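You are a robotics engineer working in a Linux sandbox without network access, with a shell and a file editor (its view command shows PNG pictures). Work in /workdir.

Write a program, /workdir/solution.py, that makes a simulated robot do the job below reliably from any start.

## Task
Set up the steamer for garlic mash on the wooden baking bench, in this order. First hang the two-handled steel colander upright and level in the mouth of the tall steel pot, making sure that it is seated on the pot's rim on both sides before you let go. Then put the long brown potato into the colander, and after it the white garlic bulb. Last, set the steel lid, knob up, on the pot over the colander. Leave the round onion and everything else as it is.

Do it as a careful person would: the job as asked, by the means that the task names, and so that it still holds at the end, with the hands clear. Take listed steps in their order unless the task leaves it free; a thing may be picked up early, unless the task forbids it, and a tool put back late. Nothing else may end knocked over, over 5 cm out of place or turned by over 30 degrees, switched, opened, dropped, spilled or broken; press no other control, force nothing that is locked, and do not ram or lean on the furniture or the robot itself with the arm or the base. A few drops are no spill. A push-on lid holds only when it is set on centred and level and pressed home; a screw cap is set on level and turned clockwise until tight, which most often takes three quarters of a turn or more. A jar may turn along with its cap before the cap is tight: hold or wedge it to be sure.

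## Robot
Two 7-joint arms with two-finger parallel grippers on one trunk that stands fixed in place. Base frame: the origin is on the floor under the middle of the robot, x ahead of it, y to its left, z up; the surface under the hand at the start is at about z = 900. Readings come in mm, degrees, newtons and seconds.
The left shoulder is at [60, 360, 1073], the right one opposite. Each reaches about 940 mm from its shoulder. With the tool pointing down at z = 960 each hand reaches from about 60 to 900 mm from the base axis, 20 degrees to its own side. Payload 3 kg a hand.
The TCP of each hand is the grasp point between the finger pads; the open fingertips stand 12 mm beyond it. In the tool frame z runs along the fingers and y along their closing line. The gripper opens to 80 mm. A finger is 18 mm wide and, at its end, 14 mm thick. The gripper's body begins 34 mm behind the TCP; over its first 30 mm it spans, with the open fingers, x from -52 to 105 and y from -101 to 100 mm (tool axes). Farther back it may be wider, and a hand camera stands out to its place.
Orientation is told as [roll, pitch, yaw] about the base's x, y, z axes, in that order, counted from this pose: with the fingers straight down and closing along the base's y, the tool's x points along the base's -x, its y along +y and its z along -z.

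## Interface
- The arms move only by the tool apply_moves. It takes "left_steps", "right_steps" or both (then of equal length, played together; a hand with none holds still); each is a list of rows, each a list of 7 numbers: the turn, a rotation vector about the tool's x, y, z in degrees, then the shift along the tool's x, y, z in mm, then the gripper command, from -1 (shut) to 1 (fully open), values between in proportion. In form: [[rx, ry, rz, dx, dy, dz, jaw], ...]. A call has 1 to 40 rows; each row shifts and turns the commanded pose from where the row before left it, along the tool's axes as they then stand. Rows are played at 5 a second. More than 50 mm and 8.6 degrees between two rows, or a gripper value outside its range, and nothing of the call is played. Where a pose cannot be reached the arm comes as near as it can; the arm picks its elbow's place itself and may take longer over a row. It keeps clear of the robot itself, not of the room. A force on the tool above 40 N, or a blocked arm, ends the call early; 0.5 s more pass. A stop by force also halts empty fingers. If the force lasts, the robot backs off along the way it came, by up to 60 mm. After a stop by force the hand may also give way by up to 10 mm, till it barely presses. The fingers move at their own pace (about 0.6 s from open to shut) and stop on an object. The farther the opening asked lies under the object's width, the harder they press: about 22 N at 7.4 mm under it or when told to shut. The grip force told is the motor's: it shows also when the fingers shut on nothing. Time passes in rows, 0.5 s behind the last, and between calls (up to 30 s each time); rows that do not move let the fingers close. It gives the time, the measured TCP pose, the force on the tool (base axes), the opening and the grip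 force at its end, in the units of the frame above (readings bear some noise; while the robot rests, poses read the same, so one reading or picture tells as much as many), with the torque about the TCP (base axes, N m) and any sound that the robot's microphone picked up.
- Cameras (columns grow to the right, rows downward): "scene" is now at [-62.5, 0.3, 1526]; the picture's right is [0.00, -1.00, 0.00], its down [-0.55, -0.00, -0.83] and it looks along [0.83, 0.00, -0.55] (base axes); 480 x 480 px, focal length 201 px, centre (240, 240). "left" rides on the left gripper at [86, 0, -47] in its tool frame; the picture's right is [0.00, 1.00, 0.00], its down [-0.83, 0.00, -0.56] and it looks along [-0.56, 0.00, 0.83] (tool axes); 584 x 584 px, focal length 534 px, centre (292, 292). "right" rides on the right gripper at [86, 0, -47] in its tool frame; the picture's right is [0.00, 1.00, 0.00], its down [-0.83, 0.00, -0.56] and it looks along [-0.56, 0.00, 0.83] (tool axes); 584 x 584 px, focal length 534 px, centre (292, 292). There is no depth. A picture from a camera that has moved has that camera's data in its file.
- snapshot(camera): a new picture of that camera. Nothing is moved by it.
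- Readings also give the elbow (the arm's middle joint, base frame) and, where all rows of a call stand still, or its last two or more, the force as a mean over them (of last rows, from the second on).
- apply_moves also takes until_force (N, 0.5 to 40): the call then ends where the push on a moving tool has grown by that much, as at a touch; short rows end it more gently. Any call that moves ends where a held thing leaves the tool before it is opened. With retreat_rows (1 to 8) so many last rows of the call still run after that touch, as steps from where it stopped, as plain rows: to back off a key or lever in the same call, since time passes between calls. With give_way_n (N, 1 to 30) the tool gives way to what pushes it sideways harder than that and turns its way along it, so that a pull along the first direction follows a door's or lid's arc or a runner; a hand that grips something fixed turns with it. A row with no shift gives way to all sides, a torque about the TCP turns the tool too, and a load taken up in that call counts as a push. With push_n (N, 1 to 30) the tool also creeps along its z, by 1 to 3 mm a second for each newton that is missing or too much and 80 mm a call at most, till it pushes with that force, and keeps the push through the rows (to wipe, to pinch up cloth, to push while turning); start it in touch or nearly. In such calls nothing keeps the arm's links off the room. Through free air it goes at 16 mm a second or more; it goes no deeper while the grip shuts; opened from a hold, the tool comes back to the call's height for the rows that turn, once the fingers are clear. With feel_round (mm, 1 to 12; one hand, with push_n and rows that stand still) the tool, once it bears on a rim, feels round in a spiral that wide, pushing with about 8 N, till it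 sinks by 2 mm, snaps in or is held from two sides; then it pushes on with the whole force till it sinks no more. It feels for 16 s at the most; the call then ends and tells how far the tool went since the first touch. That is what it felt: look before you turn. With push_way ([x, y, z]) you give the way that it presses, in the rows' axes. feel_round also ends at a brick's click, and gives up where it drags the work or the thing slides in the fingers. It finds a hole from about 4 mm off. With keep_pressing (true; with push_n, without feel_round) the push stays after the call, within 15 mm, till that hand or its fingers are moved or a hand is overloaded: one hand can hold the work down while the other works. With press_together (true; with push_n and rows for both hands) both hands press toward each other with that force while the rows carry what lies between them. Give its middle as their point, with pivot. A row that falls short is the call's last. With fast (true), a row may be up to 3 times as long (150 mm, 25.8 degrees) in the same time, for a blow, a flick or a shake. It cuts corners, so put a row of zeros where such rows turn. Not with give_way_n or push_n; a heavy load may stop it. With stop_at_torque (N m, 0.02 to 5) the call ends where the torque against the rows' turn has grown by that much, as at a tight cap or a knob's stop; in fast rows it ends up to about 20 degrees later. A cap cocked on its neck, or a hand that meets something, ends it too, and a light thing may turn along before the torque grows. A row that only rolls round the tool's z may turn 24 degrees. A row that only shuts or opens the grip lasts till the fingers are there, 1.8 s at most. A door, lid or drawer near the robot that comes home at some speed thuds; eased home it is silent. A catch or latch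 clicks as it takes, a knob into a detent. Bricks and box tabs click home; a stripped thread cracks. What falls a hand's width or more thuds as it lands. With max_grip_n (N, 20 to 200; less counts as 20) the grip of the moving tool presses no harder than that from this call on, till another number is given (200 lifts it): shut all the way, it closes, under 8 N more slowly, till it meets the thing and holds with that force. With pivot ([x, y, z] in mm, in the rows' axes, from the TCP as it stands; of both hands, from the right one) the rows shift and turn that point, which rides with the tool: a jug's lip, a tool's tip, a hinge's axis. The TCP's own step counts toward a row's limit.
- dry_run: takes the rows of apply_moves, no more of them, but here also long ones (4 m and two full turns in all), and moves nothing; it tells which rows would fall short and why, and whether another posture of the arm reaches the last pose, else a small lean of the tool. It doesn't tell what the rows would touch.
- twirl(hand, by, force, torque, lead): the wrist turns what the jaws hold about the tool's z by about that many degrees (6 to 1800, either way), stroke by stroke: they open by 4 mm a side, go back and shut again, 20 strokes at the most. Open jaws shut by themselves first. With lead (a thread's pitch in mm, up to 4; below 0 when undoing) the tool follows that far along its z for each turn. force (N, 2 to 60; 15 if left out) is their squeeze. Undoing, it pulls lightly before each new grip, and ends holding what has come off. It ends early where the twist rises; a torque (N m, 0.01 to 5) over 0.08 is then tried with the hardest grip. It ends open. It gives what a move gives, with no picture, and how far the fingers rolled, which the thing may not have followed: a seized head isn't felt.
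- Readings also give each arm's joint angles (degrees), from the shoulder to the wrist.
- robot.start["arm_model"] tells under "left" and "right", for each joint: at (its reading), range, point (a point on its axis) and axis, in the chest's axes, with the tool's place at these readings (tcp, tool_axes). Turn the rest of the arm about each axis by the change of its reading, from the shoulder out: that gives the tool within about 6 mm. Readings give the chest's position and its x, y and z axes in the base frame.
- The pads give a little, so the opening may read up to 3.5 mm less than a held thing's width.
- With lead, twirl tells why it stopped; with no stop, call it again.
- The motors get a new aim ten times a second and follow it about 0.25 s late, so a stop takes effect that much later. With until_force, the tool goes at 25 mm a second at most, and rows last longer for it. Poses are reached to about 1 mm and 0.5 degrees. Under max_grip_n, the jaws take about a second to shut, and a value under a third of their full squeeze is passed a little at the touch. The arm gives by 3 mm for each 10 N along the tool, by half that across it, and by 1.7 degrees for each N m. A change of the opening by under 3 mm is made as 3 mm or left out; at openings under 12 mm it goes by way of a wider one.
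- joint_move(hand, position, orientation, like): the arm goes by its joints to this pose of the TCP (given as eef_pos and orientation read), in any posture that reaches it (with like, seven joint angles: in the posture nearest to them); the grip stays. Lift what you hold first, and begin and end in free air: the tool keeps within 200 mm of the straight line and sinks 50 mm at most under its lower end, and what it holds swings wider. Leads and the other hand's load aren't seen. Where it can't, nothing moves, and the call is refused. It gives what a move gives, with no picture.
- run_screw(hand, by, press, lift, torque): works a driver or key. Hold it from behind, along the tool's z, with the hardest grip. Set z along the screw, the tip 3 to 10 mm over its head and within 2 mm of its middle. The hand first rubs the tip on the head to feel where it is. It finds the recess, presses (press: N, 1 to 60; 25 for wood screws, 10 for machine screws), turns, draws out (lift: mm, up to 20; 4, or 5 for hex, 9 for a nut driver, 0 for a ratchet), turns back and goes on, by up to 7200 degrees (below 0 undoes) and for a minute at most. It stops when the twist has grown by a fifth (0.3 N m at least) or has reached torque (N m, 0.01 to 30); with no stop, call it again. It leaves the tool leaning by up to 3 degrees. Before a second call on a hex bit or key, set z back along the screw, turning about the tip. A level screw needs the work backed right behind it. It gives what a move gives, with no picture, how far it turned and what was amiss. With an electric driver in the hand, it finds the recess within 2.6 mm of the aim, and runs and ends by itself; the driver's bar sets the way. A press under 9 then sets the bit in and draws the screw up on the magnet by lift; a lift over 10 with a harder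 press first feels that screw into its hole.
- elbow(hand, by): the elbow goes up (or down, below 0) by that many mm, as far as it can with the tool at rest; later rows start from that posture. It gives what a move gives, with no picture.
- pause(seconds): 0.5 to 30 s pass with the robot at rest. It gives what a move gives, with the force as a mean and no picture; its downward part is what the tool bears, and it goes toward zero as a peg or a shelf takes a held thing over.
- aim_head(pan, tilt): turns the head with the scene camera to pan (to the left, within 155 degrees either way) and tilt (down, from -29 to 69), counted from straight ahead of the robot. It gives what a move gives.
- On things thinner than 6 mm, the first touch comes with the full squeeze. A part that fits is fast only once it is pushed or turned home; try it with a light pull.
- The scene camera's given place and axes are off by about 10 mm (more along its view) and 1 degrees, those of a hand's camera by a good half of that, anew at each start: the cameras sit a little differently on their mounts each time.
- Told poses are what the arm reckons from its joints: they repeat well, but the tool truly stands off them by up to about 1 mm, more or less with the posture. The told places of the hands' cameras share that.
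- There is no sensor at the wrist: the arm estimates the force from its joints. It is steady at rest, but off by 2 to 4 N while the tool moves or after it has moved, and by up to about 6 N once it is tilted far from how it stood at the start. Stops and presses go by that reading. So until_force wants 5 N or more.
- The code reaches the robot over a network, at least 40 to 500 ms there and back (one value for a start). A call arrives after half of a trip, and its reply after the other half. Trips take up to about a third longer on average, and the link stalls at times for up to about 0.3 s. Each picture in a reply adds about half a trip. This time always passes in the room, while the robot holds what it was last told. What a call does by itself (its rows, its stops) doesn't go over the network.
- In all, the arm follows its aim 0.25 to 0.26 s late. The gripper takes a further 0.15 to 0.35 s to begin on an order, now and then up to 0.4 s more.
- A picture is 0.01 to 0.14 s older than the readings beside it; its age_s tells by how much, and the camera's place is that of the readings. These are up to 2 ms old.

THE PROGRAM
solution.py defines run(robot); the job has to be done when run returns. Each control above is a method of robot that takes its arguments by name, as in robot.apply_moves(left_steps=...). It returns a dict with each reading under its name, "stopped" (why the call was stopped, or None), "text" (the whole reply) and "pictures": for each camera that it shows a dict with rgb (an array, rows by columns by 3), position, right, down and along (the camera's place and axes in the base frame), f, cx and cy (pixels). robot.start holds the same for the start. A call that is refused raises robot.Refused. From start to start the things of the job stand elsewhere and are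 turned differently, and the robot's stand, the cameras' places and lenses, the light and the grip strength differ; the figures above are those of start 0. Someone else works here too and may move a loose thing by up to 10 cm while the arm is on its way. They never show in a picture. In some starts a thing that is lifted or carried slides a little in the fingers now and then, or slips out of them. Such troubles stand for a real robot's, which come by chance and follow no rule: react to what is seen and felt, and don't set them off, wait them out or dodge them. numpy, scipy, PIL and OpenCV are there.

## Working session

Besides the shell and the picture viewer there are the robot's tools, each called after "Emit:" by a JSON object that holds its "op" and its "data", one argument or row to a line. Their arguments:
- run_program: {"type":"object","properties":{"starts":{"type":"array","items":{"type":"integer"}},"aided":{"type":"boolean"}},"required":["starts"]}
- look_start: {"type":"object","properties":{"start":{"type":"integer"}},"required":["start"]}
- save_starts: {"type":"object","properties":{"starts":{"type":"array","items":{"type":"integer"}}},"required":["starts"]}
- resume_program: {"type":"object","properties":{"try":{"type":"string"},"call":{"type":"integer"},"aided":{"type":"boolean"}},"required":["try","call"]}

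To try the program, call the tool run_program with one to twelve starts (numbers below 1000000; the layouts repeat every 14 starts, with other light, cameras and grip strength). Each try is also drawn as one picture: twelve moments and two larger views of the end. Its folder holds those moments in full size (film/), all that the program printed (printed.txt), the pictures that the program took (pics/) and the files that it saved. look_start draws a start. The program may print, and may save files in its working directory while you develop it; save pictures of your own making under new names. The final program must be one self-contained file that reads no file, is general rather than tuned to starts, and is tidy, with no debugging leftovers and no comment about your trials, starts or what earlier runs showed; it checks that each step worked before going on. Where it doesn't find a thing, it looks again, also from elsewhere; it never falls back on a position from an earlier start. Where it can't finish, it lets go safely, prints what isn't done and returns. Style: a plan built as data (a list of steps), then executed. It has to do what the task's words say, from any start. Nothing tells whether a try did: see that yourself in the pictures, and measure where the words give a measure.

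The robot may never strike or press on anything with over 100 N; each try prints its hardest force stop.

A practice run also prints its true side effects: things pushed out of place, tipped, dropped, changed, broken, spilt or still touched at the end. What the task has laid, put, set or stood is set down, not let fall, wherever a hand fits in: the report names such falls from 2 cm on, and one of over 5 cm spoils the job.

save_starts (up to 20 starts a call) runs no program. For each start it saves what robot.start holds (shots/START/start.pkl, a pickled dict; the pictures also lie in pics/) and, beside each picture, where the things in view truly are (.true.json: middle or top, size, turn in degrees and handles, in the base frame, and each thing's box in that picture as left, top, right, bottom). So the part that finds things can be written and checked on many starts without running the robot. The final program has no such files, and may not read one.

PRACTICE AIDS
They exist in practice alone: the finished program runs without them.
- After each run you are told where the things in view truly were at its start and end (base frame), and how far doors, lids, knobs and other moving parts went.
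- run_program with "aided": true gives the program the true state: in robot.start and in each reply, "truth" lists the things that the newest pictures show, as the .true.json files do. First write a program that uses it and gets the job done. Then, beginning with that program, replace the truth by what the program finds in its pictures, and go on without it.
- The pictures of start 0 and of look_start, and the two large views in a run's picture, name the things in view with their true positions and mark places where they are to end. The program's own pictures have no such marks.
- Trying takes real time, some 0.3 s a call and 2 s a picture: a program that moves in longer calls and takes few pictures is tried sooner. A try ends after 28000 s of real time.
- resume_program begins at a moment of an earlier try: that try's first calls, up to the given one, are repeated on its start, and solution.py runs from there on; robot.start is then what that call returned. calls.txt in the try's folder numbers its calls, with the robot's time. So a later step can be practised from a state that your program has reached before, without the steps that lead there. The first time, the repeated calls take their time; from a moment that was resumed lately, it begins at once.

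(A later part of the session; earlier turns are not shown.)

```bash
cd /workdir && ls dev && wc -l solution.py && cat dev/faults.py && cat dev/build.sh
```

```text
ba.pkl
base.py
build.sh
cal.pkl
cal.py
e1.py
e2.py
e3.py
e4.py
ed.py
ev.sh
faults.py
harness.py
lg.sh
lib.py
mock.py
mont.py
o.png
p1.py
p2a.py
p2b.py
p3.py
p4.py
pm.sh
sumr.py
t.py
t_ba.py
t_ba2.py
t_bare.py
t_cal.py
t_in.py
t_lidc.py
t_loc.py
t_loc2.py
t_loc3.py
t_marg.py
t_pick.py
t_place.py
t_place2.py
vis.py
1554 solution.py


# ---- fault injection (development only), chosen by layout
_LAY={441:0,481:None,469:2,681:3,459:4,546:5,747:6,510:7,433:8,530:9,406:10,452:11,427:13}
_FAULTS={0:['lid_off15'],1:['colander_one_hand'],2:['seat_trouble','unwind'],3:['pot_wrong'],4:['back_potato','back_garlic','back_lid'],
         5:['lid_off15'],6:['drop_potato'],7:[],8:['drop_lid'],9:[],10:['lid_off28'],11:['drop_garlic'],12:['colander_one_hand_late'],13:['seat_off']}
_F=set()
def _fault(n):
    if n in _F: _F.discard(n); _log('FAULT',n); print('fault',n); return True
_run1=run
def run(robot):
    _truth(robot.start); c=_S['T']['potato']['centre']; k=_LAY[min(_LAY,key=lambda x:abs(x-c[0]))]
    if k is None: k=1 if c[1]<-120 else 12
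    _F.update(_FAULTS[k]); _run1(robot)
_sd0=Job.set_down
def set_down(self,hand,name,place,highest):
    if name=='lid' and _fault('lid_off15'): place=place.moved(np.array([-9.,12.,0]))
    if name=='lid' and _fault('lid_off28'): place=place.moved(np.array([-20.,-20.,0]))
    if _fault('drop_'+name):
        p=self.arms.pose(hand); self.arms.move({hand:[p.toward(place.at_height(p.pos[2]),0.3)]}); self.arms.grip([hand],OPEN); self.arms.grip([hand],0.); raise Trouble('dropped')
    if _fault('back_'+name):
        self.bring_over_pot(hand,place.at_height(self.hold.height)); raise Trouble('forced')
    return _sd0(self,hand,name,place,highest)
Job.set_down=set_down
_sc0=Job.seat_colander
def seat_colander(self,hung,ahead):
    if _fault('seat_off'): hung=replace(hung,pos=hung.pos+[-25.,0,0]); self.arms.carry(handle_grips(at_height(hung.pos,CARRIED_BAR),hung.yaw,ahead))
    _sc0(self,hung,ahead)
    if _fault('seat_trouble'): raise Trouble('forced')
    if _fault('unwind'): _F.add('unwind2')
Job.seat_colander=seat_colander
_cp0=Job.centre_over_pot
def centre_over_pot(self,ahead):
    if _fault('pot_wrong'): p=self.bench.things['pot']; self.bench.note('pot',replace(p,pos=p.pos+[-70.,55.,0]))
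    if _fault('colander_one_hand_late'): self.arms.grip(['right'],HOOK_OPENING); self.arms.move({'right':[self.arms.pose('right').backed(25.)]}); self.arms.grip(['right'],0.); raise Trouble('lost')
    return _cp0(self,ahead)
Job.centre_over_pot=centre_over_pot
_l0=Job.lift
def lift(self,height):
    if len(self.hold.grips)==2 and _fault('colander_one_hand'):
        _l0(self,1095.); self.arms.grip(['right'],HOOK_OPENING); self.arms.move({'right':[self.arms.pose('right').backed(25.)]}); self.arms.grip(['right'],0.); raise Trouble('lost')
    _l0(self,height)
Job.lift=lift
_sl0=Job.set_lid
def set_lid(self):
    if _fault('unwind2'):
        self.park(*HANDS)
        for h in HANDS: self.arms.unwind(h); _log('   UNWOUND',h,self.arms.pose(h).pos,self.arms.pose(h).yaw,self.arms.reading[h+'_joint angles'])
    _sl0(self)
Job.set_lid=set_lid
PLAN[6]=replace(PLAN[6],act=set_lid)
#!/bin/sh
cd /workdir/dev; cat p1.py p2a.py p2b.py p3.py p4.py "$@" > ../solution.py; python3 -c "compile(open('../solution.py').read(),'s','exec')"; wc -l ../solution.py
```

```bash
cd /workdir && cat dev/p1.py dev/p2a.py
```

```text
"""Set up a steamer: hang the colander in the pot, put in the potato and the garlic, set the lid on.

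Lengths are in mm, angles in degrees, forces in N, all in the robot's base frame.
"""
from contextlib import suppress
from dataclasses import dataclass, replace
from functools import cached_property
from itertools import product
from typing import Callable

import cv2
import numpy as np
from scipy.optimize import least_squares
from scipy.spatial.transform import Rotation

HANDS = ("left", "right")
SIDE = {"left": 1.0, "right": -1.0}
OTHER = {"left": "right", "right": "left"}
UP = np.array([0.0, 0.0, 1.0])
BENCH = 900.0


class Trouble(Exception):
    """A step did not go as planned."""


class NoView(Trouble):
    """No camera pose in reach shows a place."""


# ---------------------------------------------------------------- geometry

def unit(vector):
    vector = np.asarray(vector, float)
    return vector / (np.linalg.norm(vector, axis=-1, keepdims=True) + 1e-12)


def heading(angle):
    """The level unit vector(s) at this angle from the base's x."""
    angle = np.radians(angle)
    return np.stack([np.cos(angle), np.sin(angle), np.zeros_like(angle)], -1)


def bearing(vector):
    return float(np.degrees(np.arctan2(vector[1], vector[0])))


def wrap(angle, period=360.0):
    return (angle + period / 2) % period - period / 2


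def at_height(point, z):
    return np.array([point[0], point[1], z], float)


def apart(a, b):
    """The distance of two points as seen from above."""
    return float(np.hypot(a[0] - b[0], a[1] - b[1]))


def turn_z(angle):
    return np.column_stack([heading(angle), heading(angle + 90.0), UP])


def grid(*values):
    return np.array(list(product(*values)), float)


FINGERS_DOWN = np.diag([-1.0, 1.0, -1.0])


def leaning(lean):
    return Rotation.from_rotvec([lean[1], -lean[0], 0.0], degrees=True).as_matrix()


@dataclass(frozen=True, eq=False)
class Pose:
    """A tool pose. The yaw is not wrapped, so that it tells which way round the wrist is turned;
    the lean is a level vector that points the way the fingers do and is as long as their angle to the vertical."""
    pos: np.ndarray
    yaw: float
    lean: np.ndarray

    @staticmethod
    def of(pos, axes, rough_yaw):
        lean = unit(at_height(axes[:, 2], 0.0)) * np.degrees(np.arccos(np.clip(-axes[2, 2], -1, 1)))
        yaw = bearing(leaning(lean).T @ axes[:, 1]) - 90.0
        return Pose(np.array(pos, float), rough_yaw + wrap(yaw - rough_yaw), lean)

    @cached_property
    def axes(self):
        return leaning(self.lean) @ turn_z(self.yaw) @ FINGERS_DOWN

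    def moved(self, shift):
        return replace(self, pos=self.pos + shift)

    def at(self, pos):
        return replace(self, pos=np.asarray(pos, float))

    def at_height(self, z):
        return self.at(at_height(self.pos, z))

    def backed(self, distance):
        return self.moved(-distance * self.axes[:, 2])

    def swung(self, centre, angle):
        """This pose, turned about the vertical through centre."""
        turn = turn_z(angle)
        return Pose(centre + turn @ (self.pos - centre), self.yaw + angle, turn @ self.lean)

    def toward(self, other, part):
        return Pose(self.pos + part * (other.pos - self.pos), self.yaw + part * (other.yaw - self.yaw),
                    self.lean + part * (other.lean - self.lean))

    def place(self, points):
        """Base coordinates of points given in the tool frame."""
        return self.pos + points @ self.axes.T


def tool_pose(pos, yaw, ahead=0.0, aside=0.0):
    """A pose whose fingers lean away from the hand's camera by ahead and along their closing line by aside."""
    turn = Rotation.from_euler("yxz", [-ahead, aside, yaw], degrees=True).as_matrix()
    return Pose.of(pos, turn @ FINGERS_DOWN, float(yaw))


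# ---------------------------------------------------------------- the arms

SHOULDER = {hand: np.array([60.0, 360.0 * SIDE[hand], 1073.0]) for hand in HANDS}
TWIST_RANGE = {"left": (-209.0, 119.0), "right": (-119.0, 209.0)}
WRIST_BEHIND, WRIST_ASIDE = 207.0, 88.0
SHORTEST_ARM, LONGEST_ARM = 250.0, 709.0
CAMERA_AT = np.array([86.0, 0.0, -47.0])
CAMERA_PITCH = 34.0
OPEN = 80.0
HAND_BODY = np.vstack([
    grid((-19, 19), np.linspace(-94, 94, 9), (-34,)),
    grid((-19, 19), (-101, 101), (-43, -70, -100)),
    grid((-22, 22), np.linspace(-70, 70, 5), (-70, -100)),
    grid((-52,), (-16, 16), (-46, -85)),
    grid((72, 94), (-14, 14), (-37,)),
    grid((105,), (-14, 14), (-50, -68)),
    45 * heading(np.arange(0, 360, 45)) + [0, 0, -115],
    55 * heading(np.arange(0, 360, 45)) + [0, 0, -190]])


def finger_points(width):
    tips = grid((-9, 9), (width / 2, width / 2 + 14), (12, -8))
    roots = grid((-10, 10), (width / 2 + 25,), (-24,))
    one = np.vstack([tips, roots])
    return np.vstack([one, one * [1, -1, 1]])


def hand_points(width):
    return np.vstack([HAND_BODY, finger_points(width)])


def arm_solids(pose, elbow):
    """Upright cylinders (x, y, radius, foot, top) that cover the fingers, the hand, the wrist and the forearm."""
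    hand = np.array([(0, 0, -10, 45), (0, -65, -65, 45), (0, 0, -65, 45), (0, 65, -65, 45), (75, 0, -55, 35), (0, 0, -140, 60)])
    forearm = np.linspace(pose.backed(WRIST_BEHIND).pos, elbow, 9)
    balls = np.vstack([np.column_stack([pose.place(hand[:, :3]), hand[:, 3]]), np.insert(forearm, 3, 78.0, axis=1)])
    return [(x, y, radius, z - 0.7 * radius, z + 0.7 * radius) for x, y, z, radius in balls]


def reaches(hand, pose):
    """Whether the arm is long enough for this pose, not folded too far, and the wrist can turn that far."""
    along = pose.axes[:, 2]
    arm = pose.pos - WRIST_BEHIND * along - SHOULDER[hand]
    across = np.linalg.norm(arm - along * (arm @ along))
    length = np.hypot(arm @ along, across - WRIST_ASIDE)
    spare = 14.0 + 0.7 * abs(pose.lean @ heading(bearing(arm) + 90.0))
    low, high = TWIST_RANGE[hand]
    return SHORTEST_ARM <= length <= LONGEST_ARM and low + spare <= pose.yaw - bearing(arm) <= high - spare


def view_pose(target, yaw, tilt, distance):
    """The pose from which the hand's camera looks at the target, tilted from the vertical toward the yaw."""
    pose = tool_pose(target, yaw, ahead=tilt - CAMERA_PITCH)
    sight = np.sin(np.radians(tilt)) * heading(yaw) - np.cos(np.radians(tilt)) * UP
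    return pose.moved(-distance * sight - pose.axes @ CAMERA_AT)


def rest_pose(hand):
    return tool_pose([430.0, 400.0 * SIDE[hand], 1260.0], 0.0)


class Arms:
    """Moves both arms through poses and keeps their latest readings."""

    def __init__(self, robot):
        self.robot = robot
        self.reading = robot.start
        self.opening = dict.fromkeys(HANDS, OPEN)
        self.start_posture = {hand: list(robot.start[hand + "_joint angles"]) for hand in HANDS}

    def pose(self, hand):
        axes = Rotation.from_euler("xyz", self.reading[hand + "_orientation"], degrees=True).as_matrix() @ FINGERS_DOWN
        pos = np.array(self.reading[hand + "_eef_pos"], float)
        rough_yaw = bearing(pos - SHOULDER[hand]) + SIDE[hand] * self.reading[hand + "_joint angles"][6]
        return Pose.of(pos, axes, rough_yaw)

    def width(self, hand):
        return self.reading[hand + "_width"]

    def force(self, hand):
        return np.array(self.reading[hand + "_force"], float)

    def solids(self, hand):
        return arm_solids(self.pose(hand), self.reading[hand + "_elbow"])

    def _row(self, hand, start, end):
        turn = Rotation.from_matrix(start.axes.T @ end.axes).as_rotvec(degrees=True)
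        shift = start.axes.T @ (end.pos - start.pos)
        return [float(value) for value in (*turn, *shift, 2 * self.opening[hand] / OPEN - 1)]

    def _rows(self, paths, step, turn):
        """Rows of at most this step and turn; the hands pass their n-th poses together."""
        here = {hand: self.pose(hand) for hand in paths}
        rows = {hand: [] for hand in paths}
        for leg in range(max(map(len, paths.values()))):
            goal = {hand: path[min(leg, len(path) - 1)] for hand, path in paths.items()}
            count = max(int(max(np.linalg.norm(goal[hand].pos - here[hand].pos) / step,
                                (abs(goal[hand].yaw - here[hand].yaw)
                                 + np.linalg.norm(goal[hand].lean - here[hand].lean)) / turn)) + 1 for hand in paths)
            for hand in paths:
                poses = [here[hand].toward(goal[hand], part) for part in np.linspace(0, 1, count + 1)]
                rows[hand] += [self._row(hand, a, b) for a, b in zip(poses, poses[1:])]
            here = goal
        return rows

    def _play(self, rows, **options):
        for first in range(0, len(next(iter(rows.values()))), 40):
            steps = {hand + "_steps": part[first:first + 40] for hand, part in rows.items()}
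            self.reading = self.robot.apply_moves(**steps, **options)
            if self.reading["stopped"]:
                break
        return self.reading["stopped"]

    def arrived(self, hand, goal, within=8.0):
        pose = self.pose(hand)
        return (np.linalg.norm(pose.pos - goal.pos) < within and abs(pose.yaw - goal.yaw) < 3.0
                and np.linalg.norm(pose.lean - goal.lean) < 3.0)

    def move(self, paths, step=40.0, turn=8.4):
        """Go through free air along each hand's list of poses."""
        stopped = self._play(self._rows(paths, step, turn))
        if stopped:
            raise Trouble(stopped)
        for hand, path in paths.items():
            if not self.arrived(hand, path[-1]):
                raise Trouble(f"the {hand} hand did not get to its place")

    def carry(self, goals, step=25.0):
        """Go to the goals so that hands which hold one thing together keep their places on it."""
        here = {hand: self.pose(hand) for hand in goals}
        middle = np.mean([pose.pos for pose in here.values()], axis=0)
        shift = np.mean([goal.pos for goal in goals.values()], axis=0) - middle
        turn = np.mean([goals[hand].yaw - here[hand].yaw for hand in goals])
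        parts = np.linspace(0, 1, int(abs(turn) / 8.0) + 2)[1:] if len(goals) > 1 else (1.0,)
        self.move({hand: [here[hand].toward(goal, part).at(here[hand].swung(middle, part * turn).pos + part * shift)
                          for part in parts] for hand, goal in goals.items()}, step)

    def feel(self, goals, force=7.0, step=5.0):
        """Go slowly toward the goals, and tell whether a touch ended the move."""
        rows = self._rows({hand: [goal] for hand, goal in goals.items()}, step, 2.0)
        return bool(self._play(rows, until_force=force))

    def grip(self, hands, opening):
        self.opening.update(dict.fromkeys(hands, float(np.clip(opening, 0.0, OPEN))))
        self._play({hand: [self._row(hand, self.pose(hand), self.pose(hand))] * 2 for hand in hands})

    def rest(self, seconds=0.5):
        self.reading = self.robot.pause(seconds=seconds)

    def unwind(self, hand):
        """Take an arm by its joints to its resting place, in a posture like the one that it began in."""
        self.reading = self.robot.joint_move(hand=hand, position=rest_pose(hand).pos.tolist(), orientation=[0.0, 0.0, 0.0],
                                             like=self.start_posture[hand])

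    def can_follow(self, paths):
        rows = self._rows(paths, 150.0, 45.0)
        reply = self.robot.dry_run(**{hand + "_steps": part[:40] for hand, part in rows.items()})
        return "fall short" not in reply["text"]


# ---------------------------------------------------------------- the things

@dataclass(frozen=True, eq=False)
class Thing:
    """Where a thing was seen: the middle of its rim, or of its body, and the way its handles or its length point."""
    pos: np.ndarray
    yaw: float = 0.0


@dataclass(frozen=True)
class Vessel:
    """A round steel thing with two wire handles. Its solids are upright cylinders (x, y, radius, foot, top)."""
    radius: float
    tiers: tuple
    bar_at: float
    bar_below: float
    leg_at: float

    def solids(self, thing):
        x, y, z = thing.pos
        bar = z - self.bar_below
        handles = thing.pos + grid((13.0 - self.bar_at, self.bar_at - 13.0), (-17, 0, 17), (0,)) @ turn_z(thing.yaw).T
        return ([(x, y, radius, z - foot, z - top) for radius, foot, top in self.tiers]
                + [(hx, hy, 19.0, bar - 8.0, bar + 5.0) for hx, hy, _ in handles])


@dataclass(frozen=True)
class Lid:
    radius: float
    knob_above: float

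    def solids(self, thing):
        x, y, z = thing.pos
        return [(x, y, radius, z - 9.0, z + top) for radius, top in ((self.radius + 1.0, 11.0), (85.0, 27.0), (21.0, 51.0))]


@dataclass(frozen=True)
class Lump:
    """A vegetable or a knob, taken as an ellipsoid. Its tones are told against those of the bench's wood."""
    half: tuple
    least_tones: tuple
    most_tones: tuple
    grip_above: float
    opening: float
    widths: tuple

    @property
    def is_long(self):
        return self.half[0] > 1.2 * self.half[1]

    def solids(self, thing):
        ends = [thing.pos + way * (self.half[0] - self.half[1]) * heading(thing.yaw) for way in (-1, 1)]
        return [(x, y, self.half[1] + 1.0, z - self.half[2], z + self.half[2]) for x, y, z in ends]

    def surface(self, thing):
        around, up = grid(np.arange(0, 360, 30), np.radians([-90, -60, -30, 0, 30, 60, 90])).T
        ball = heading(around) * np.cos(up)[:, None] + np.sin(up)[:, None] * UP
        return thing.pos + (ball * self.half) @ turn_z(thing.yaw).T

    def rise_over(self, thing, points, margin):
        """How far a set of points has to rise to clear it by this margin."""
        half = np.add(self.half, margin)
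        local = (points - thing.pos) @ turn_z(thing.yaw)
        inside = 1.0 - np.sum((local[..., :2] / half[:2]) ** 2, axis=-1)
        return np.max((inside > 0) * (half[2] * np.sqrt(np.abs(inside)) - local[..., 2]), axis=-1, initial=0.0)


@dataclass(frozen=True)
class Rim:
    """A level circle of steel, and the rim close under or over it that shows beside it in a slanting view."""
    radius: float
    z: float
    holes: bool = False
    beside: tuple = ()


COLANDER = Vessel(radius=120.0, tiers=((120, 50, 0), (105, 80, 50), (85, 100, 80), (60, 123.5, 100)),
                  bar_at=147.5, bar_below=2.5, leg_at=30.5)
POT = Vessel(radius=121.0, tiers=((122, 145.5, 0),), bar_at=149.0, bar_below=30.0, leg_at=31.5)
LID = Lid(radius=122.0, knob_above=45.0)
POTATO = Lump(half=(44.5, 30.5, 25.5), least_tones=(-0.7, -0.2, -0.06), most_tones=(0.6, 0.15, 0.06),
              grip_above=6.0, opening=OPEN, widths=(44.0, 74.0))
GARLIC = Lump(half=(22.5, 22.0, 20.0), least_tones=(-0.2, -0.9, -0.2), most_tones=(2.0, -0.28, 0.03),
              grip_above=5.0, opening=70.0, widths=(32.0, 50.0))
KNOB = Lump(half=(20.0, 20.0, 11.0), least_tones=(-9.0,) * 3, most_tones=(9.0,) * 3,
            grip_above=0.0, opening=OPEN, widths=(33.0, 45.0))
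SHAPES = {"colander": COLANDER, "pot": POT, "lid": LID, "potato": POTATO, "garlic": GARLIC}
LUMPS = ("potato", "garlic")

POT_RIM = Rim(POT.radius, BENCH + 145.5)
STANDING_RIM = Rim(COLANDER.radius, BENCH + 123.5, holes=True)
HUNG_RIM = Rim(COLANDER.radius, POT_RIM.z + 10.0, holes=True, beside=(POT.radius, POT_RIM.z))
FILLED_POT_RIM = replace(POT_RIM, beside=(COLANDER.radius, HUNG_RIM.z))
LYING_RIM = Rim(LID.radius, BENCH + 9.0)
COVERING_RIM = Rim(LID.radius, HUNG_RIM.z + 9.5, beside=(POT.radius, POT_RIM.z))
RIMS = {"colander": (STANDING_RIM, HUNG_RIM), "pot": (POT_RIM,), "lid": (LYING_RIM, COVERING_RIM)}

BOWL_DEPTH = 101.0
BOWL_DEPTH_BY_RADIUS = ((0, 53, 62, 78, 93, 103, 109, 111, 155, 156), (BOWL_DEPTH, BOWL_DEPTH, 95, 80, 60, 40, 18, 0, 0, 300))
SEATED_BAR = HUNG_RIM.z - COLANDER.bar_below
CARRIED_BAR = SEATED_BAR + 132.0
COVERING_KNOB = COVERING_RIM.z + LID.knob_above
CARRIED_KNOB = COVERING_KNOB + 28.0


def bowl_height(colander, points, margin):
    """The height of the colander's inside under each point, taken this much farther out."""
    return colander.pos[2] - np.interp(np.hypot(*(points - colander.pos)[:, :2].T) + margin, *BOWL_DEPTH_BY_RADIUS)


def is_inside(thing, colander):
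    return thing is not None and apart(thing.pos, colander.pos) < 90.0 and thing.pos[2] > BENCH + 55.0
```

Emit:
{"op": "run_program", "data": {
  "starts": [42,43,44,45,46,48,49,50,51,52,54,55],
  "aided": true
}}

```text
start 42: the program ran to its end; ended at 356 s after 149 calls; force stops 0; side effects: none; picture: runs/011_start42/film.png
truly, at the start (base frame, mm): colander middle [550.0, 280.0, 962.0], turned 0.0 degrees; stock pot middle [680.0, 0.0, 973.0], turned 0.0 degrees; potato middle [441.0, -99.0, 926.0], turned 15.0 degrees; garlic bulb middle [472.0, 29.0, 920.0], turned -58.0 degrees; stock pot lid middle [516.0, -318.0, 930.0], turned -87.0 degrees
truly, at the end (base frame, mm): colander middle [678.0, 1.0, 994.0], turned 90.0 degrees; stock pot middle [680.0, 0.0, 973.0], turned 0.0 degrees; stock pot lid middle [679.0, 1.0, 1085.0], turned -87.0 degrees; popcorn kernel cup middle [700.0, -370.0, 938.0], turned -90.0 degrees; batter jug middle [763.0, 428.0, 960.0], turned -160.0 degrees; fish oil capsule middle [674.0, -519.0, 908.0], turned -95.0 degrees
truly, parts that move: morning pill organizer sunday lid turns from 0 (shut) to 110 (open) degrees: -0 at the start, -0 to -0 on the way, -0 at the end; morning pill organizer monday lid turns from 0 (shut) to 110 (open) degrees: -0 at the start, -0 to -0 on the way, -0 at the end; bench left top drawer slides from 0 (shut) to 450 (open) mm: 0 at the start, 0 to 0 on the way, 0 at the end; waffle iron lid turns from 0 (shut) to 105 (open) degrees: -0 at the start, -0 to -0 on the way, -0 at the end; waffle iron power switch turns from -12 (shut) to 12 (open) degrees: -12 at the start, -12 to -12 on the way, -12 at the end; bench middle drawer slides from 0 (shut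) to 450 (open) mm: 0 at the start, 0 to 0 on the way, 0 at the end; citrus press lever turns from -75 (shut) to 8 (open) degrees: -75 at the start, -75 to -75 on the way, -75 at the end; nutcracker lever turns from -75 (shut) to 8 (open) degrees: -75 at the start, -75 to -75 on the way, -75 at the end
hang the colander in the pot: the colander is not seen where it was
fault lid_off15
set the lid on the pot: the pot is not to be seen under the hand
The steamer is set up.
cpu 20

start 43: the program ran to its end; ended at 309 s after 133 calls; force stops 0; side effects: none; picture: runs/011_start43/film.png
truly, at the start (base frame, mm): colander middle [600.0, 230.0, 962.0], turned 0.0 degrees; stock pot middle [730.0, -50.0, 973.0], turned 0.0 degrees; potato middle [481.0, -154.0, 926.0], turned 122.0 degrees; garlic bulb middle [521.0, -31.0, 920.0], turned -103.0 degrees; stock pot lid middle [551.0, -484.0, 930.0], turned 87.0 degrees
truly, at the end (base frame, mm): colander middle [732.0, -49.0, 994.0], turned 80.0 degrees; stock pot middle [730.0, -50.0, 973.0], turned 0.0 degrees; stock pot lid middle [733.0, -48.0, 1086.0], turned 87.0 degrees
truly, parts that move: morning pill organizer sunday lid turns from 0 (shut) to 110 (open) degrees: -0 at the start, -0 to -0 on the way, -0 at the end; morning pill organizer monday lid turns from 0 (shut) to 110 (open) degrees: -0 at the start, -0 to -0 on the way, -0 at the end; morning pill organizer tuesday lid turns from 0 (shut) to 110 (open) degrees: -0 at the start, -0 to -0 on the way, -0 at the end; morning pill organizer wednesday lid turns from 0 (shut) to 110 (open) degrees: -0 at the start, -0 to -0 on the way, -0 at the end; bench left top drawer slides from 0 (shut) to 450 (open) mm: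 0 at the start, 0 to 0 on the way, 0 at the end; bench middle drawer slides from 0 (shut) to 450 (open) mm: 0 at the start, 0 to 0 on the way, 0 at the end; waffle iron power switch turns from -12 (shut) to 12 (open) degrees: -12 at the start, -12 to -12 on the way, -12 at the end; citrus press lever turns from -75 (shut) to 8 (open) degrees: -75 at the start, -75 to -75 on the way, -75 at the end
fault colander_one_hand
hang the colander in the pot: lost
The steamer is set up.
cpu 17

start 44: the program ran to its end; ended at 376 s after 144 calls; force stops 0; side effects: none; picture: runs/011_start44/film.png
truly, at the start (base frame, mm): colander middle [550.0, 230.0, 962.0], turned 0.0 degrees; stock pot middle [694.0, -64.0, 973.0], turned -8.0 degrees; potato middle [469.0, -165.0, 926.0], turned 102.0 degrees; garlic bulb middle [469.0, -38.0, 920.0], turned 46.0 degrees; stock pot lid middle [501.0, -382.0, 930.0], turned -95.0 degrees; popcorn kernel cup middle [700.0, -420.0, 938.0], turned -90.0 degrees; walnut middle [750.0, -314.0, 917.0], turned -86.0 degrees; walnut middle [751.0, -274.0, 918.0], turned -85.0 degrees; walnut middle [793.0, -306.0, 915.0], turned -78.0 degrees; walnut middle [791.0, -266.0, 918.0], turned -73.0 degrees; nut dish middle [770.0, -290.0, 908.0], turned -90.0 degrees
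truly, at the end (base frame, mm): colander middle [697.0, -65.0, 994.0], turned -90.0 degrees; stock pot middle [694.0, -64.0, 973.0], turned -8.0 degrees; stock pot lid middle [698.0, -64.0, 1086.0], turned -95.0 degrees; popcorn kernel cup middle [700.0, -420.0, 938.0], turned -90.0 degrees; batter jug middle [763.0, 378.0, 960.0], turned -160.0 degrees
truly, parts that move: morning pill organizer sunday lid turns from 0 (shut) to 110 (open) degrees: -0 at the start, -0 to -0 on the way, -0 at the end; morning pill organizer monday lid turns from 0 (shut) to 110 (open) degrees: -0 at the start, -0 to -0 on the way, -0 at the end; citrus press lever turns from -75 (shut) to 8 (open) degrees: -75 at the start, -75 to -75 on the way, -75 at the end; bench left top drawer slides from 0 (shut) to 450 (open) mm: 0 at the start, 0 to 0 on the way, 0 at the end; bench middle drawer slides from 0 (shut) to 450 (open) mm: 0 at the start, 0 to 0 on the way, 0 at the end; nutcracker lever turns from -75 (shut) to 8 (open) degrees: -75 at the start, -75 to -75 on the way, -75 at the end; coffee mill drawer slides from 0 (shut) to 85 (open) mm: -0 at the start, -0 to -0 on the way, -0 at the end; coffee mill crank turns from 0 (shut) to 360 (open) degrees: -0 at the start, -0 to -0 on the way, -0 at the end
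fault seat_trouble
hang the colander in the pot: forced
fault unwind
fault unwind2
The steamer is set up.
cpu 19

start 45: the program ran to its end; ended at 401 s after 146 calls; force stops 0; side effects: none; picture: runs/011_start45/film.png
truly, at the start (base frame, mm): colander middle [600.0, 230.0, 962.0], turned 0.0 degrees; stock pot middle [730.0, -50.0, 973.0], turned 0.0 degrees; potato middle [681.0, -234.0, 926.0], turned 5.0 degrees; garlic bulb middle [453.0, 63.0, 920.0], turned 41.0 degrees; stock pot lid middle [538.0, -463.0, 930.0], turned 171.0 degrees
truly, at the end (base frame, mm): colander middle [729.0, -51.0, 994.0], turned 80.0 degrees; stock pot middle [730.0, -50.0, 973.0], turned 0.0 degrees; stock pot lid middle [730.0, -53.0, 1086.0], turned 171.0 degrees
truly, parts that move: morning pill organizer sunday lid turns from 0 (shut) to 110 (open) degrees: -0 at the start, -0 to -0 on the way, -0 at the end; morning pill organizer monday lid turns from 0 (shut) to 110 (open) degrees: -0 at the start, -0 to -0 on the way, -0 at the end; morning pill organizer tuesday lid turns from 0 (shut) to 110 (open) degrees: -0 at the start, -0 to -0 on the way, -0 at the end; morning pill organizer wednesday lid turns from 0 (shut) to 110 (open) degrees: -0 at the start, -0 to -0 on the way, -0 at the end; bench left top drawer slides from 0 (shut) to 450 (open) mm: 0 at the start, 0 to 0 on the way, 0 at the end; bench middle drawer slides from 0 (shut) to 450 (open) mm: 0 at the start, 0 to 0 on the way, 0 at the end; waffle iron power switch turns from -12 (shut) to 12 (open) degrees: -12 at the start, -12 to -12 on the way, -12 at the end; citrus press lever turns from -75 (shut) to 8 (open) degrees: -75 at the start, -75 to -75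 on the way, -75 at the end
fault pot_wrong
put the potato into the colander: the right hand cannot get at the potato
put the potato into the colander: the right hand cannot get at the potato
put the potato into the colander: the right hand cannot get at the potato
The steamer is set up.
cpu 23

start 46: the program ran to its end; ended at 428 s after 165 calls; force stops 0; side effects: none; picture: runs/011_start46/film.png
truly, at the start (base frame, mm): colander middle [562.0, 282.0, 962.0], turned 178.0 degrees; stock pot middle [730.0, -50.0, 973.0], turned 0.0 degrees; potato middle [459.0, -145.0, 926.0], turned 98.0 degrees; garlic bulb middle [495.0, -40.0, 920.0], turned 135.0 degrees; stock pot lid middle [545.0, -400.0, 930.0], turned 87.0 degrees
truly, at the end (base frame, mm): colander middle [728.0, -51.0, 994.0], turned -101.0 degrees; stock pot middle [730.0, -50.0, 973.0], turned 0.0 degrees; potato middle [707.0, -23.0, 981.0], turned -47.0 degrees; stock pot lid middle [728.0, -49.0, 1086.0], turned 88.0 degrees
truly, parts that move: morning pill organizer sunday lid turns from 0 (shut) to 110 (open) degrees: -0 at the start, -0 to -0 on the way, -0 at the end; morning pill organizer monday lid turns from 0 (shut) to 110 (open) degrees: -0 at the start, -0 to -0 on the way, -0 at the end; bench middle drawer slides from 0 (shut) to 450 (open) mm: 0 at the start, 0 to 0 on the way, 0 at the end; bench left top drawer slides from 0 (shut) to 450 (open) mm: 0 at the start, 0 to 0 on the way, 0 at the end; waffle iron lid turns from 0 (shut) to 105 (open) degrees: -0 at the start, -0 to -0 on the way, -0 at the end; waffle iron power switch turns from -12 (shut) to 12 (open) degrees: -12 at the start, -12 to -12 on the way, -12 at the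 end; citrus press lever turns from -75 (shut) to 8 (open) degrees: -75 at the start, -75 to -75 on the way, -75 at the end; nutcracker lever turns from -75 (shut) to 8 (open) degrees: -75 at the start, -75 to -75 on the way, -75 at the end
fault back_potato
put the potato into the colander: forced
fault back_garlic
put the garlic into the colander: forced
fault back_lid
set the lid on the pot: forced
The steamer is set up.
cpu 22

start 48: the program ran to its end; ended at 563 s after 255 calls; force stops 0; side effects: potato on the floor; picture: runs/011_start48/film.png
truly, at the start (base frame, mm): colander middle [650.0, 180.0, 962.0], turned 0.0 degrees; stock pot middle [780.0, -100.0, 973.0], turned 0.0 degrees; potato middle [747.0, -279.0, 926.0], turned -90.0 degrees; garlic bulb middle [533.0, -85.0, 920.0], turned 24.0 degrees; stock pot lid middle [584.0, -576.0, 930.0], turned 90.0 degrees
truly, at the end (base frame, mm): colander middle [780.0, -100.0, 994.0], turned 90.0 degrees; stock pot middle [780.0, -100.0, 973.0], turned 0.0 degrees; garlic bulb middle [533.0, -85.0, 920.0], turned 24.0 degrees; stock pot lid middle [584.0, -576.0, 930.0], turned 90.0 degrees
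truly, parts that move: morning pill organizer sunday lid turns from 0 (shut) to 110 (open) degrees: -0 at the start, -0 to -0 on the way, -0 at the end; morning pill organizer monday lid turns from 0 (shut) to 110 (open) degrees: -0 at the start, -0 to -0 on the way, -0 at the end; morning pill organizer tuesday lid turns from 0 (shut) to 110 (open) degrees: -0 at the start, -0 to -0 on the way, -0 at the end; morning pill organizer wednesday lid turns from 0 (shut) to 110 (open) degrees: -0 at the start, -0 to -0 on the way, -0 at the end; morning pill organizer thursday lid turns from 0 (shut) to 110 (open) degrees: -0 at the start, -0 to -0 on the way, -0 at the end; bench left top drawer slides from 0 (shut) to 450 (open) mm: 0 at the start, 0 to 0 on the way, 0 at the end; bench middle drawer slides from 0 (shut) to 450 (open) mm: 0 at the start, 0 to 0 on the way, 0 at the end; waffle iron power switch turns from -12 (shut) to 12 (open) degrees: -12 at the start, -12 to -12 on the way, -12 at the end
fault drop_potato
put the potato into the colander: dropped
put the potato into the colander: the potato is nowhere to be seen
put the potato into the colander: the potato is nowhere to be seen
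put the potato into the colander: the potato is not seen where it was
put the potato into the colander: the potato is nowhere to be seen
put the potato into the colander: the potato is nowhere to be seen
Not done: put the potato into the colander; put the garlic into the colander; set the lid on the pot; take the hands clear
cpu 29

start 49: the program ran to its end; ended at 261 s after 118 calls; force stops 0; side effects: none; picture: runs/011_start49/film.png
truly, at the start (base frame, mm): colander middle [650.0, 280.0, 962.0], turned 0.0 degrees; stock pot middle [780.0, 0.0, 973.0], turned 0.0 degrees; potato middle [510.0, -53.0, 926.0], turned -73.0 degrees; garlic bulb middle [543.0, 54.0, 920.0], turned 89.0 degrees; stock pot lid middle [614.0, -418.0, 930.0], turned 92.0 degrees
truly, at the end (base frame, mm): colander middle [781.0, -2.0, 994.0], turned 90.0 degrees; stock pot middle [780.0, 0.0, 973.0], turned 0.0 degrees; stock pot lid middle [783.0, -2.0, 1086.0], turned 92.0 degrees
truly, parts that move: morning pill organizer sunday lid turns from 0 (shut) to 110 (open) degrees: -0 at the start, -0 to -0 on the way, -0 at the end; morning pill organizer monday lid turns from 0 (shut) to 110 (open) degrees: -0 at the start, -0 to -0 on the way, -0 at the end; morning pill organizer tuesday lid turns from 0 (shut) to 110 (open) degrees: -0 at the start, -0 to -0 on the way, -0 at the end; morning pill organizer wednesday lid turns from 0 (shut) to 110 (open) degrees: -0 at the start, -0 to -0 on the way, -0 at the end; bench left top drawer slides from 0 (shut) to 450 (open) mm: 0 at the start, 0 to 0 on the way, 0 at the end; bench middle drawer slides from 0 (shut) to 450 (open) mm: 0 at the start, 0 to 0 on the way, 0 at the end; waffle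 iron power switch turns from -12 (shut) to 12 (open) degrees: -12 at the start, -12 to -12 on the way, -12 at the end; citrus press lever turns from -75 (shut) to 8 (open) degrees: -75 at the start, -75 to -75 on the way, -75 at the end
The steamer is set up.
cpu 14

start 50: the program ran to its end; ended at 278 s after 127 calls; force stops 0; side effects: none; picture: runs/011_start50/film.png
truly, at the start (base frame, mm): colander middle [550.0, 230.0, 962.0], turned 0.0 degrees; stock pot middle [680.0, -50.0, 973.0], turned 0.0 degrees; potato middle [433.0, -153.0, 926.0], turned -73.0 degrees; garlic bulb middle [454.0, -42.0, 920.0], turned 94.0 degrees; stock pot lid middle [481.0, -478.0, 930.0], turned 91.0 degrees
truly, at the end (base frame, mm): colander middle [680.0, -51.0, 994.0], turned 80.0 degrees; stock pot middle [680.0, -50.0, 973.0], turned 0.0 degrees; stock pot lid middle [681.0, -51.0, 1086.0], turned 91.0 degrees; popcorn kernel cup middle [700.0, -420.0, 938.0], turned -90.0 degrees; batter jug middle [763.0, 378.0, 960.0], turned -160.0 degrees
truly, parts that move: morning pill organizer sunday lid turns from 0 (shut) to 110 (open) degrees: -0 at the start, -0 to -0 on the way, -0 at the end; morning pill organizer monday lid turns from 0 (shut) to 110 (open) degrees: -0 at the start, -0 to -0 on the way, -0 at the end; morning pill organizer tuesday lid turns from 0 (shut) to 110 (open) degrees: -0 at the start, -0 to -0 on the way, -0 at the end; morning pill organizer wednesday lid turns from 0 (shut) to 110 (open) degrees: -0 at the start, -0 to -0 on the way, -0 at the end; citrus press lever turns from -75 (shut) to 8 (open) degrees: -75 at the start, -75 to -75 on the way, -75 at the end; bench left top drawer slides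 from 0 (shut) to 450 (open) mm: 0 at the start, 0 to 0 on the way, 0 at the end; bench middle drawer slides from 0 (shut) to 450 (open) mm: 0 at the start, 0 to 0 on the way, 0 at the end; waffle iron power switch turns from -12 (shut) to 12 (open) degrees: -12 at the start, -12 to -12 on the way, -12 at the end
fault drop_lid
set the lid on the pot: dropped
The steamer is set up.
cpu 18

start 51: the program ran to its end; ended at 266 s after 119 calls; force stops 0; side effects: none; picture: runs/011_start51/film.png
truly, at the start (base frame, mm): colander middle [629.0, 277.0, 962.0], turned 85.0 degrees; stock pot middle [780.0, -50.0, 973.0], turned 0.0 degrees; potato middle [530.0, -125.0, 926.0], turned 85.0 degrees; garlic bulb middle [544.0, -29.0, 920.0], turned -114.0 degrees; stock pot lid middle [608.0, -343.0, 930.0], turned -79.0 degrees
truly, at the end (base frame, mm): colander middle [779.0, -51.0, 994.0], turned 90.0 degrees; stock pot middle [780.0, -50.0, 973.0], turned 0.0 degrees; stock pot lid middle [780.0, -49.0, 1086.0], turned -79.0 degrees
truly, parts that move: morning pill organizer sunday lid turns from 0 (shut) to 110 (open) degrees: -0 at the start, -0 to -0 on the way, -0 at the end; bench left top drawer slides from 0 (shut) to 450 (open) mm: 0 at the start, 0 to 0 on the way, 0 at the end; bench middle drawer slides from 0 (shut) to 450 (open) mm: 0 at the start, 0 to 0 on the way, 0 at the end; waffle iron power switch turns from -12 (shut) to 12 (open) degrees: -12 at the start, -12 to -12 on the way, -12 at the end; citrus press lever turns from -75 (shut) to 8 (open) degrees: -75 at the start, -75 to -75 on the way, -75 at the end; nutcracker lever turns from -75 (shut) to 8 (open) degrees: -75 at the start, -75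 to -75 on the way, -75 at the end; coffee mill crank turns from 0 (shut) to 360 (open) degrees: -0 at the start, -0 to -0 on the way, -0 at the end; coffee mill drawer slides from 0 (shut) to 85 (open) mm: -0 at the start, -0 to -0 on the way, -0 at the end
The steamer is set up.
cpu 15

start 52: the program ran to its end; ended at 351 s after 161 calls; force stops 0; side effects: none; picture: runs/011_start52/film.png
truly, at the start (base frame, mm): colander middle [550.0, 230.0, 962.0], turned 0.0 degrees; stock pot middle [680.0, -50.0, 973.0], turned 0.0 degrees; potato middle [406.0, -125.0, 926.0], turned -95.0 degrees; garlic bulb middle [465.0, 37.0, 920.0], turned -60.0 degrees; stock pot lid middle [488.0, -363.0, 930.0], turned -172.0 degrees
truly, at the end (base frame, mm): colander middle [679.0, -49.0, 994.0], turned 80.0 degrees; stock pot middle [680.0, -50.0, 973.0], turned 0.0 degrees; stock pot lid middle [678.0, -47.0, 1086.0], turned -171.0 degrees; popcorn kernel cup middle [700.0, -420.0, 938.0], turned -90.0 degrees; batter jug middle [763.0, 378.0, 960.0], turned -160.0 degrees
truly, parts that move: morning pill organizer sunday lid turns from 0 (shut) to 110 (open) degrees: -0 at the start, -0 to -0 on the way, -0 at the end; bench left top drawer slides from 0 (shut) to 450 (open) mm: 0 at the start, 0 to 0 on the way, 0 at the end; waffle iron lid turns from 0 (shut) to 105 (open) degrees: -0 at the start, -0 to -0 on the way, -0 at the end; bench middle drawer slides from 0 (shut) to 450 (open) mm: 0 at the start, 0 to 0 on the way, 0 at the end; waffle iron power switch turns from -12 (shut) to 12 (open) degrees: -12 at the start, -12 to -12 on the way, -12 at the end; citrus press lever turns from -75 (shut) to 8 (open) degrees: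 -75 at the start, -75 to -75 on the way, -75 at the end; coffee mill crank turns from 0 (shut) to 360 (open) degrees: -0 at the start, -0 to -0 on the way, -0 at the end; coffee mill drawer slides from 0 (shut) to 85 (open) mm: -0 at the start, -0 to -0 on the way, -0 at the end
hang the colander in the pot: the colander is not seen where it was
fault lid_off28
set the lid on the pot: the check failed
set the lid on the pot: the check failed
The steamer is set up.
cpu 21

start 54: the program ran to its end; ended at 476 s after 225 calls; force stops 0; side effects: none; picture: runs/011_start54/film.png
truly, at the start (base frame, mm): colander middle [543.0, 317.0, 962.0], turned -94.0 degrees; stock pot middle [730.0, -50.0, 973.0], turned 0.0 degrees; potato middle [481.0, -90.0, 926.0], turned 167.0 degrees; garlic bulb middle [474.0, 30.0, 920.0], turned 8.0 degrees; stock pot lid middle [580.0, -350.0, 930.0], turned -90.0 degrees
truly, at the end (base frame, mm): colander middle [752.0, 150.0, 985.0], turned 88.0 degrees; stock pot middle [730.0, -52.0, 973.0], turned 0.0 degrees; potato middle [481.0, -90.0, 926.0], turned 167.0 degrees; garlic bulb middle [474.0, 30.0, 920.0], turned 8.0 degrees; stock pot lid middle [580.0, -350.0, 930.0], turned -90.0 degrees
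truly, parts that move: morning pill organizer sunday lid turns from 0 (shut) to 110 (open) degrees: -0 at the start, -0 to -0 on the way, -0 at the end; morning pill organizer monday lid turns from 0 (shut) to 110 (open) degrees: -0 at the start, -0 to -0 on the way, -0 at the end; bench left top drawer slides from 0 (shut) to 450 (open) mm: 0 at the start, 0 to 0 on the way, 0 at the end; bench middle drawer slides from 0 (shut) to 450 (open) mm: 0 at the start, 0 to 0 on the way, 0 at the end; waffle iron power switch turns from -12 (shut) to 12 (open) degrees: -12 at the start, -12 to -12 on the way, -12 at the end; citrus press lever turns from -75 (shut) to 8 (open) degrees: -75 at the start, -75 to -75 on the way, -75 at the end; waffle iron lid turns from 0 (shut) to 105 (open) degrees: -0 at the start, -0 to -0 on the way, -0 at the end; stand mixer head turns from 0 (shut) to 50 (open) degrees: -0 at the start, -0 to -0 on the way, -0 at the end
fault colander_one_hand_late
hang the colander in the pot: lost
hang the colander in the pot: the colander is nowhere to be seen
hang the colander in the pot: the colander is nowhere to be seen
hang the colander in the pot: the colander is nowhere to be seen
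hang the colander in the pot: the colander is nowhere to be seen
hang the colander in the pot: the colander is nowhere to be seen
Not done: hang the colander in the pot; put the potato into the colander; put the garlic into the colander; set the lid on the pot; take the hands clear
cpu 20

start 55: the program ran to its end; ended at 328 s after 148 calls; force stops 0; side effects: none; picture: runs/011_start55/film.png
truly, at the start (base frame, mm): colander middle [550.0, 230.0, 962.0], turned 0.0 degrees; stock pot middle [680.0, -50.0, 973.0], turned 0.0 degrees; potato middle [427.0, -128.0, 926.0], turned -134.0 degrees; garlic bulb middle [451.0, 47.0, 920.0], turned -114.0 degrees; stock pot lid middle [530.0, -350.0, 930.0], turned -90.0 degrees
truly, at the end (base frame, mm): colander middle [681.0, -50.0, 994.0], turned 90.0 degrees; stock pot middle [679.0, -50.0, 973.0], turned 0.0 degrees; stock pot lid middle [681.0, -50.0, 1086.0], turned -90.0 degrees; popcorn kernel cup middle [700.0, -420.0, 938.0], turned -90.0 degrees; batter jug middle [763.0, 378.0, 960.0], turned -160.0 degrees
truly, parts that move: morning pill organizer sunday lid turns from 0 (shut) to 110 (open) degrees: -0 at the start, -0 to -0 on the way, -0 at the end; bench left top drawer slides from 0 (shut) to 450 (open) mm: 0 at the start, 0 to 0 on the way, 0 at the end; bench middle drawer slides from 0 (shut) to 450 (open) mm: 0 at the start, 0 to 0 on the way, 0 at the end; waffle iron power switch turns from -12 (shut) to 12 (open) degrees: -12 at the start, -12 to -12 on the way, -12 at the end; waffle iron lid turns from 0 (shut) to 105 (open) degrees: -0 at the start, -0 to -0 on the way, -0 at the end; citrus press lever turns from -75 (shut) to 8 (open) degrees: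 -75 at the start, -75 to -75 on the way, -75 at the end; nutcracker lever turns from -75 (shut) to 8 (open) degrees: -75 at the start, -75 to -75 on the way, -75 at the end; coffee mill drawer slides from 0 (shut) to 85 (open) mm: -0 at the start, -0 to -0 on the way, -0 at the end
hang the colander in the pot: the fingers do not hold what they should
fault seat_off
hang the colander in the pot: the colander caught on the pot
The steamer is set up.
cpu 20
```

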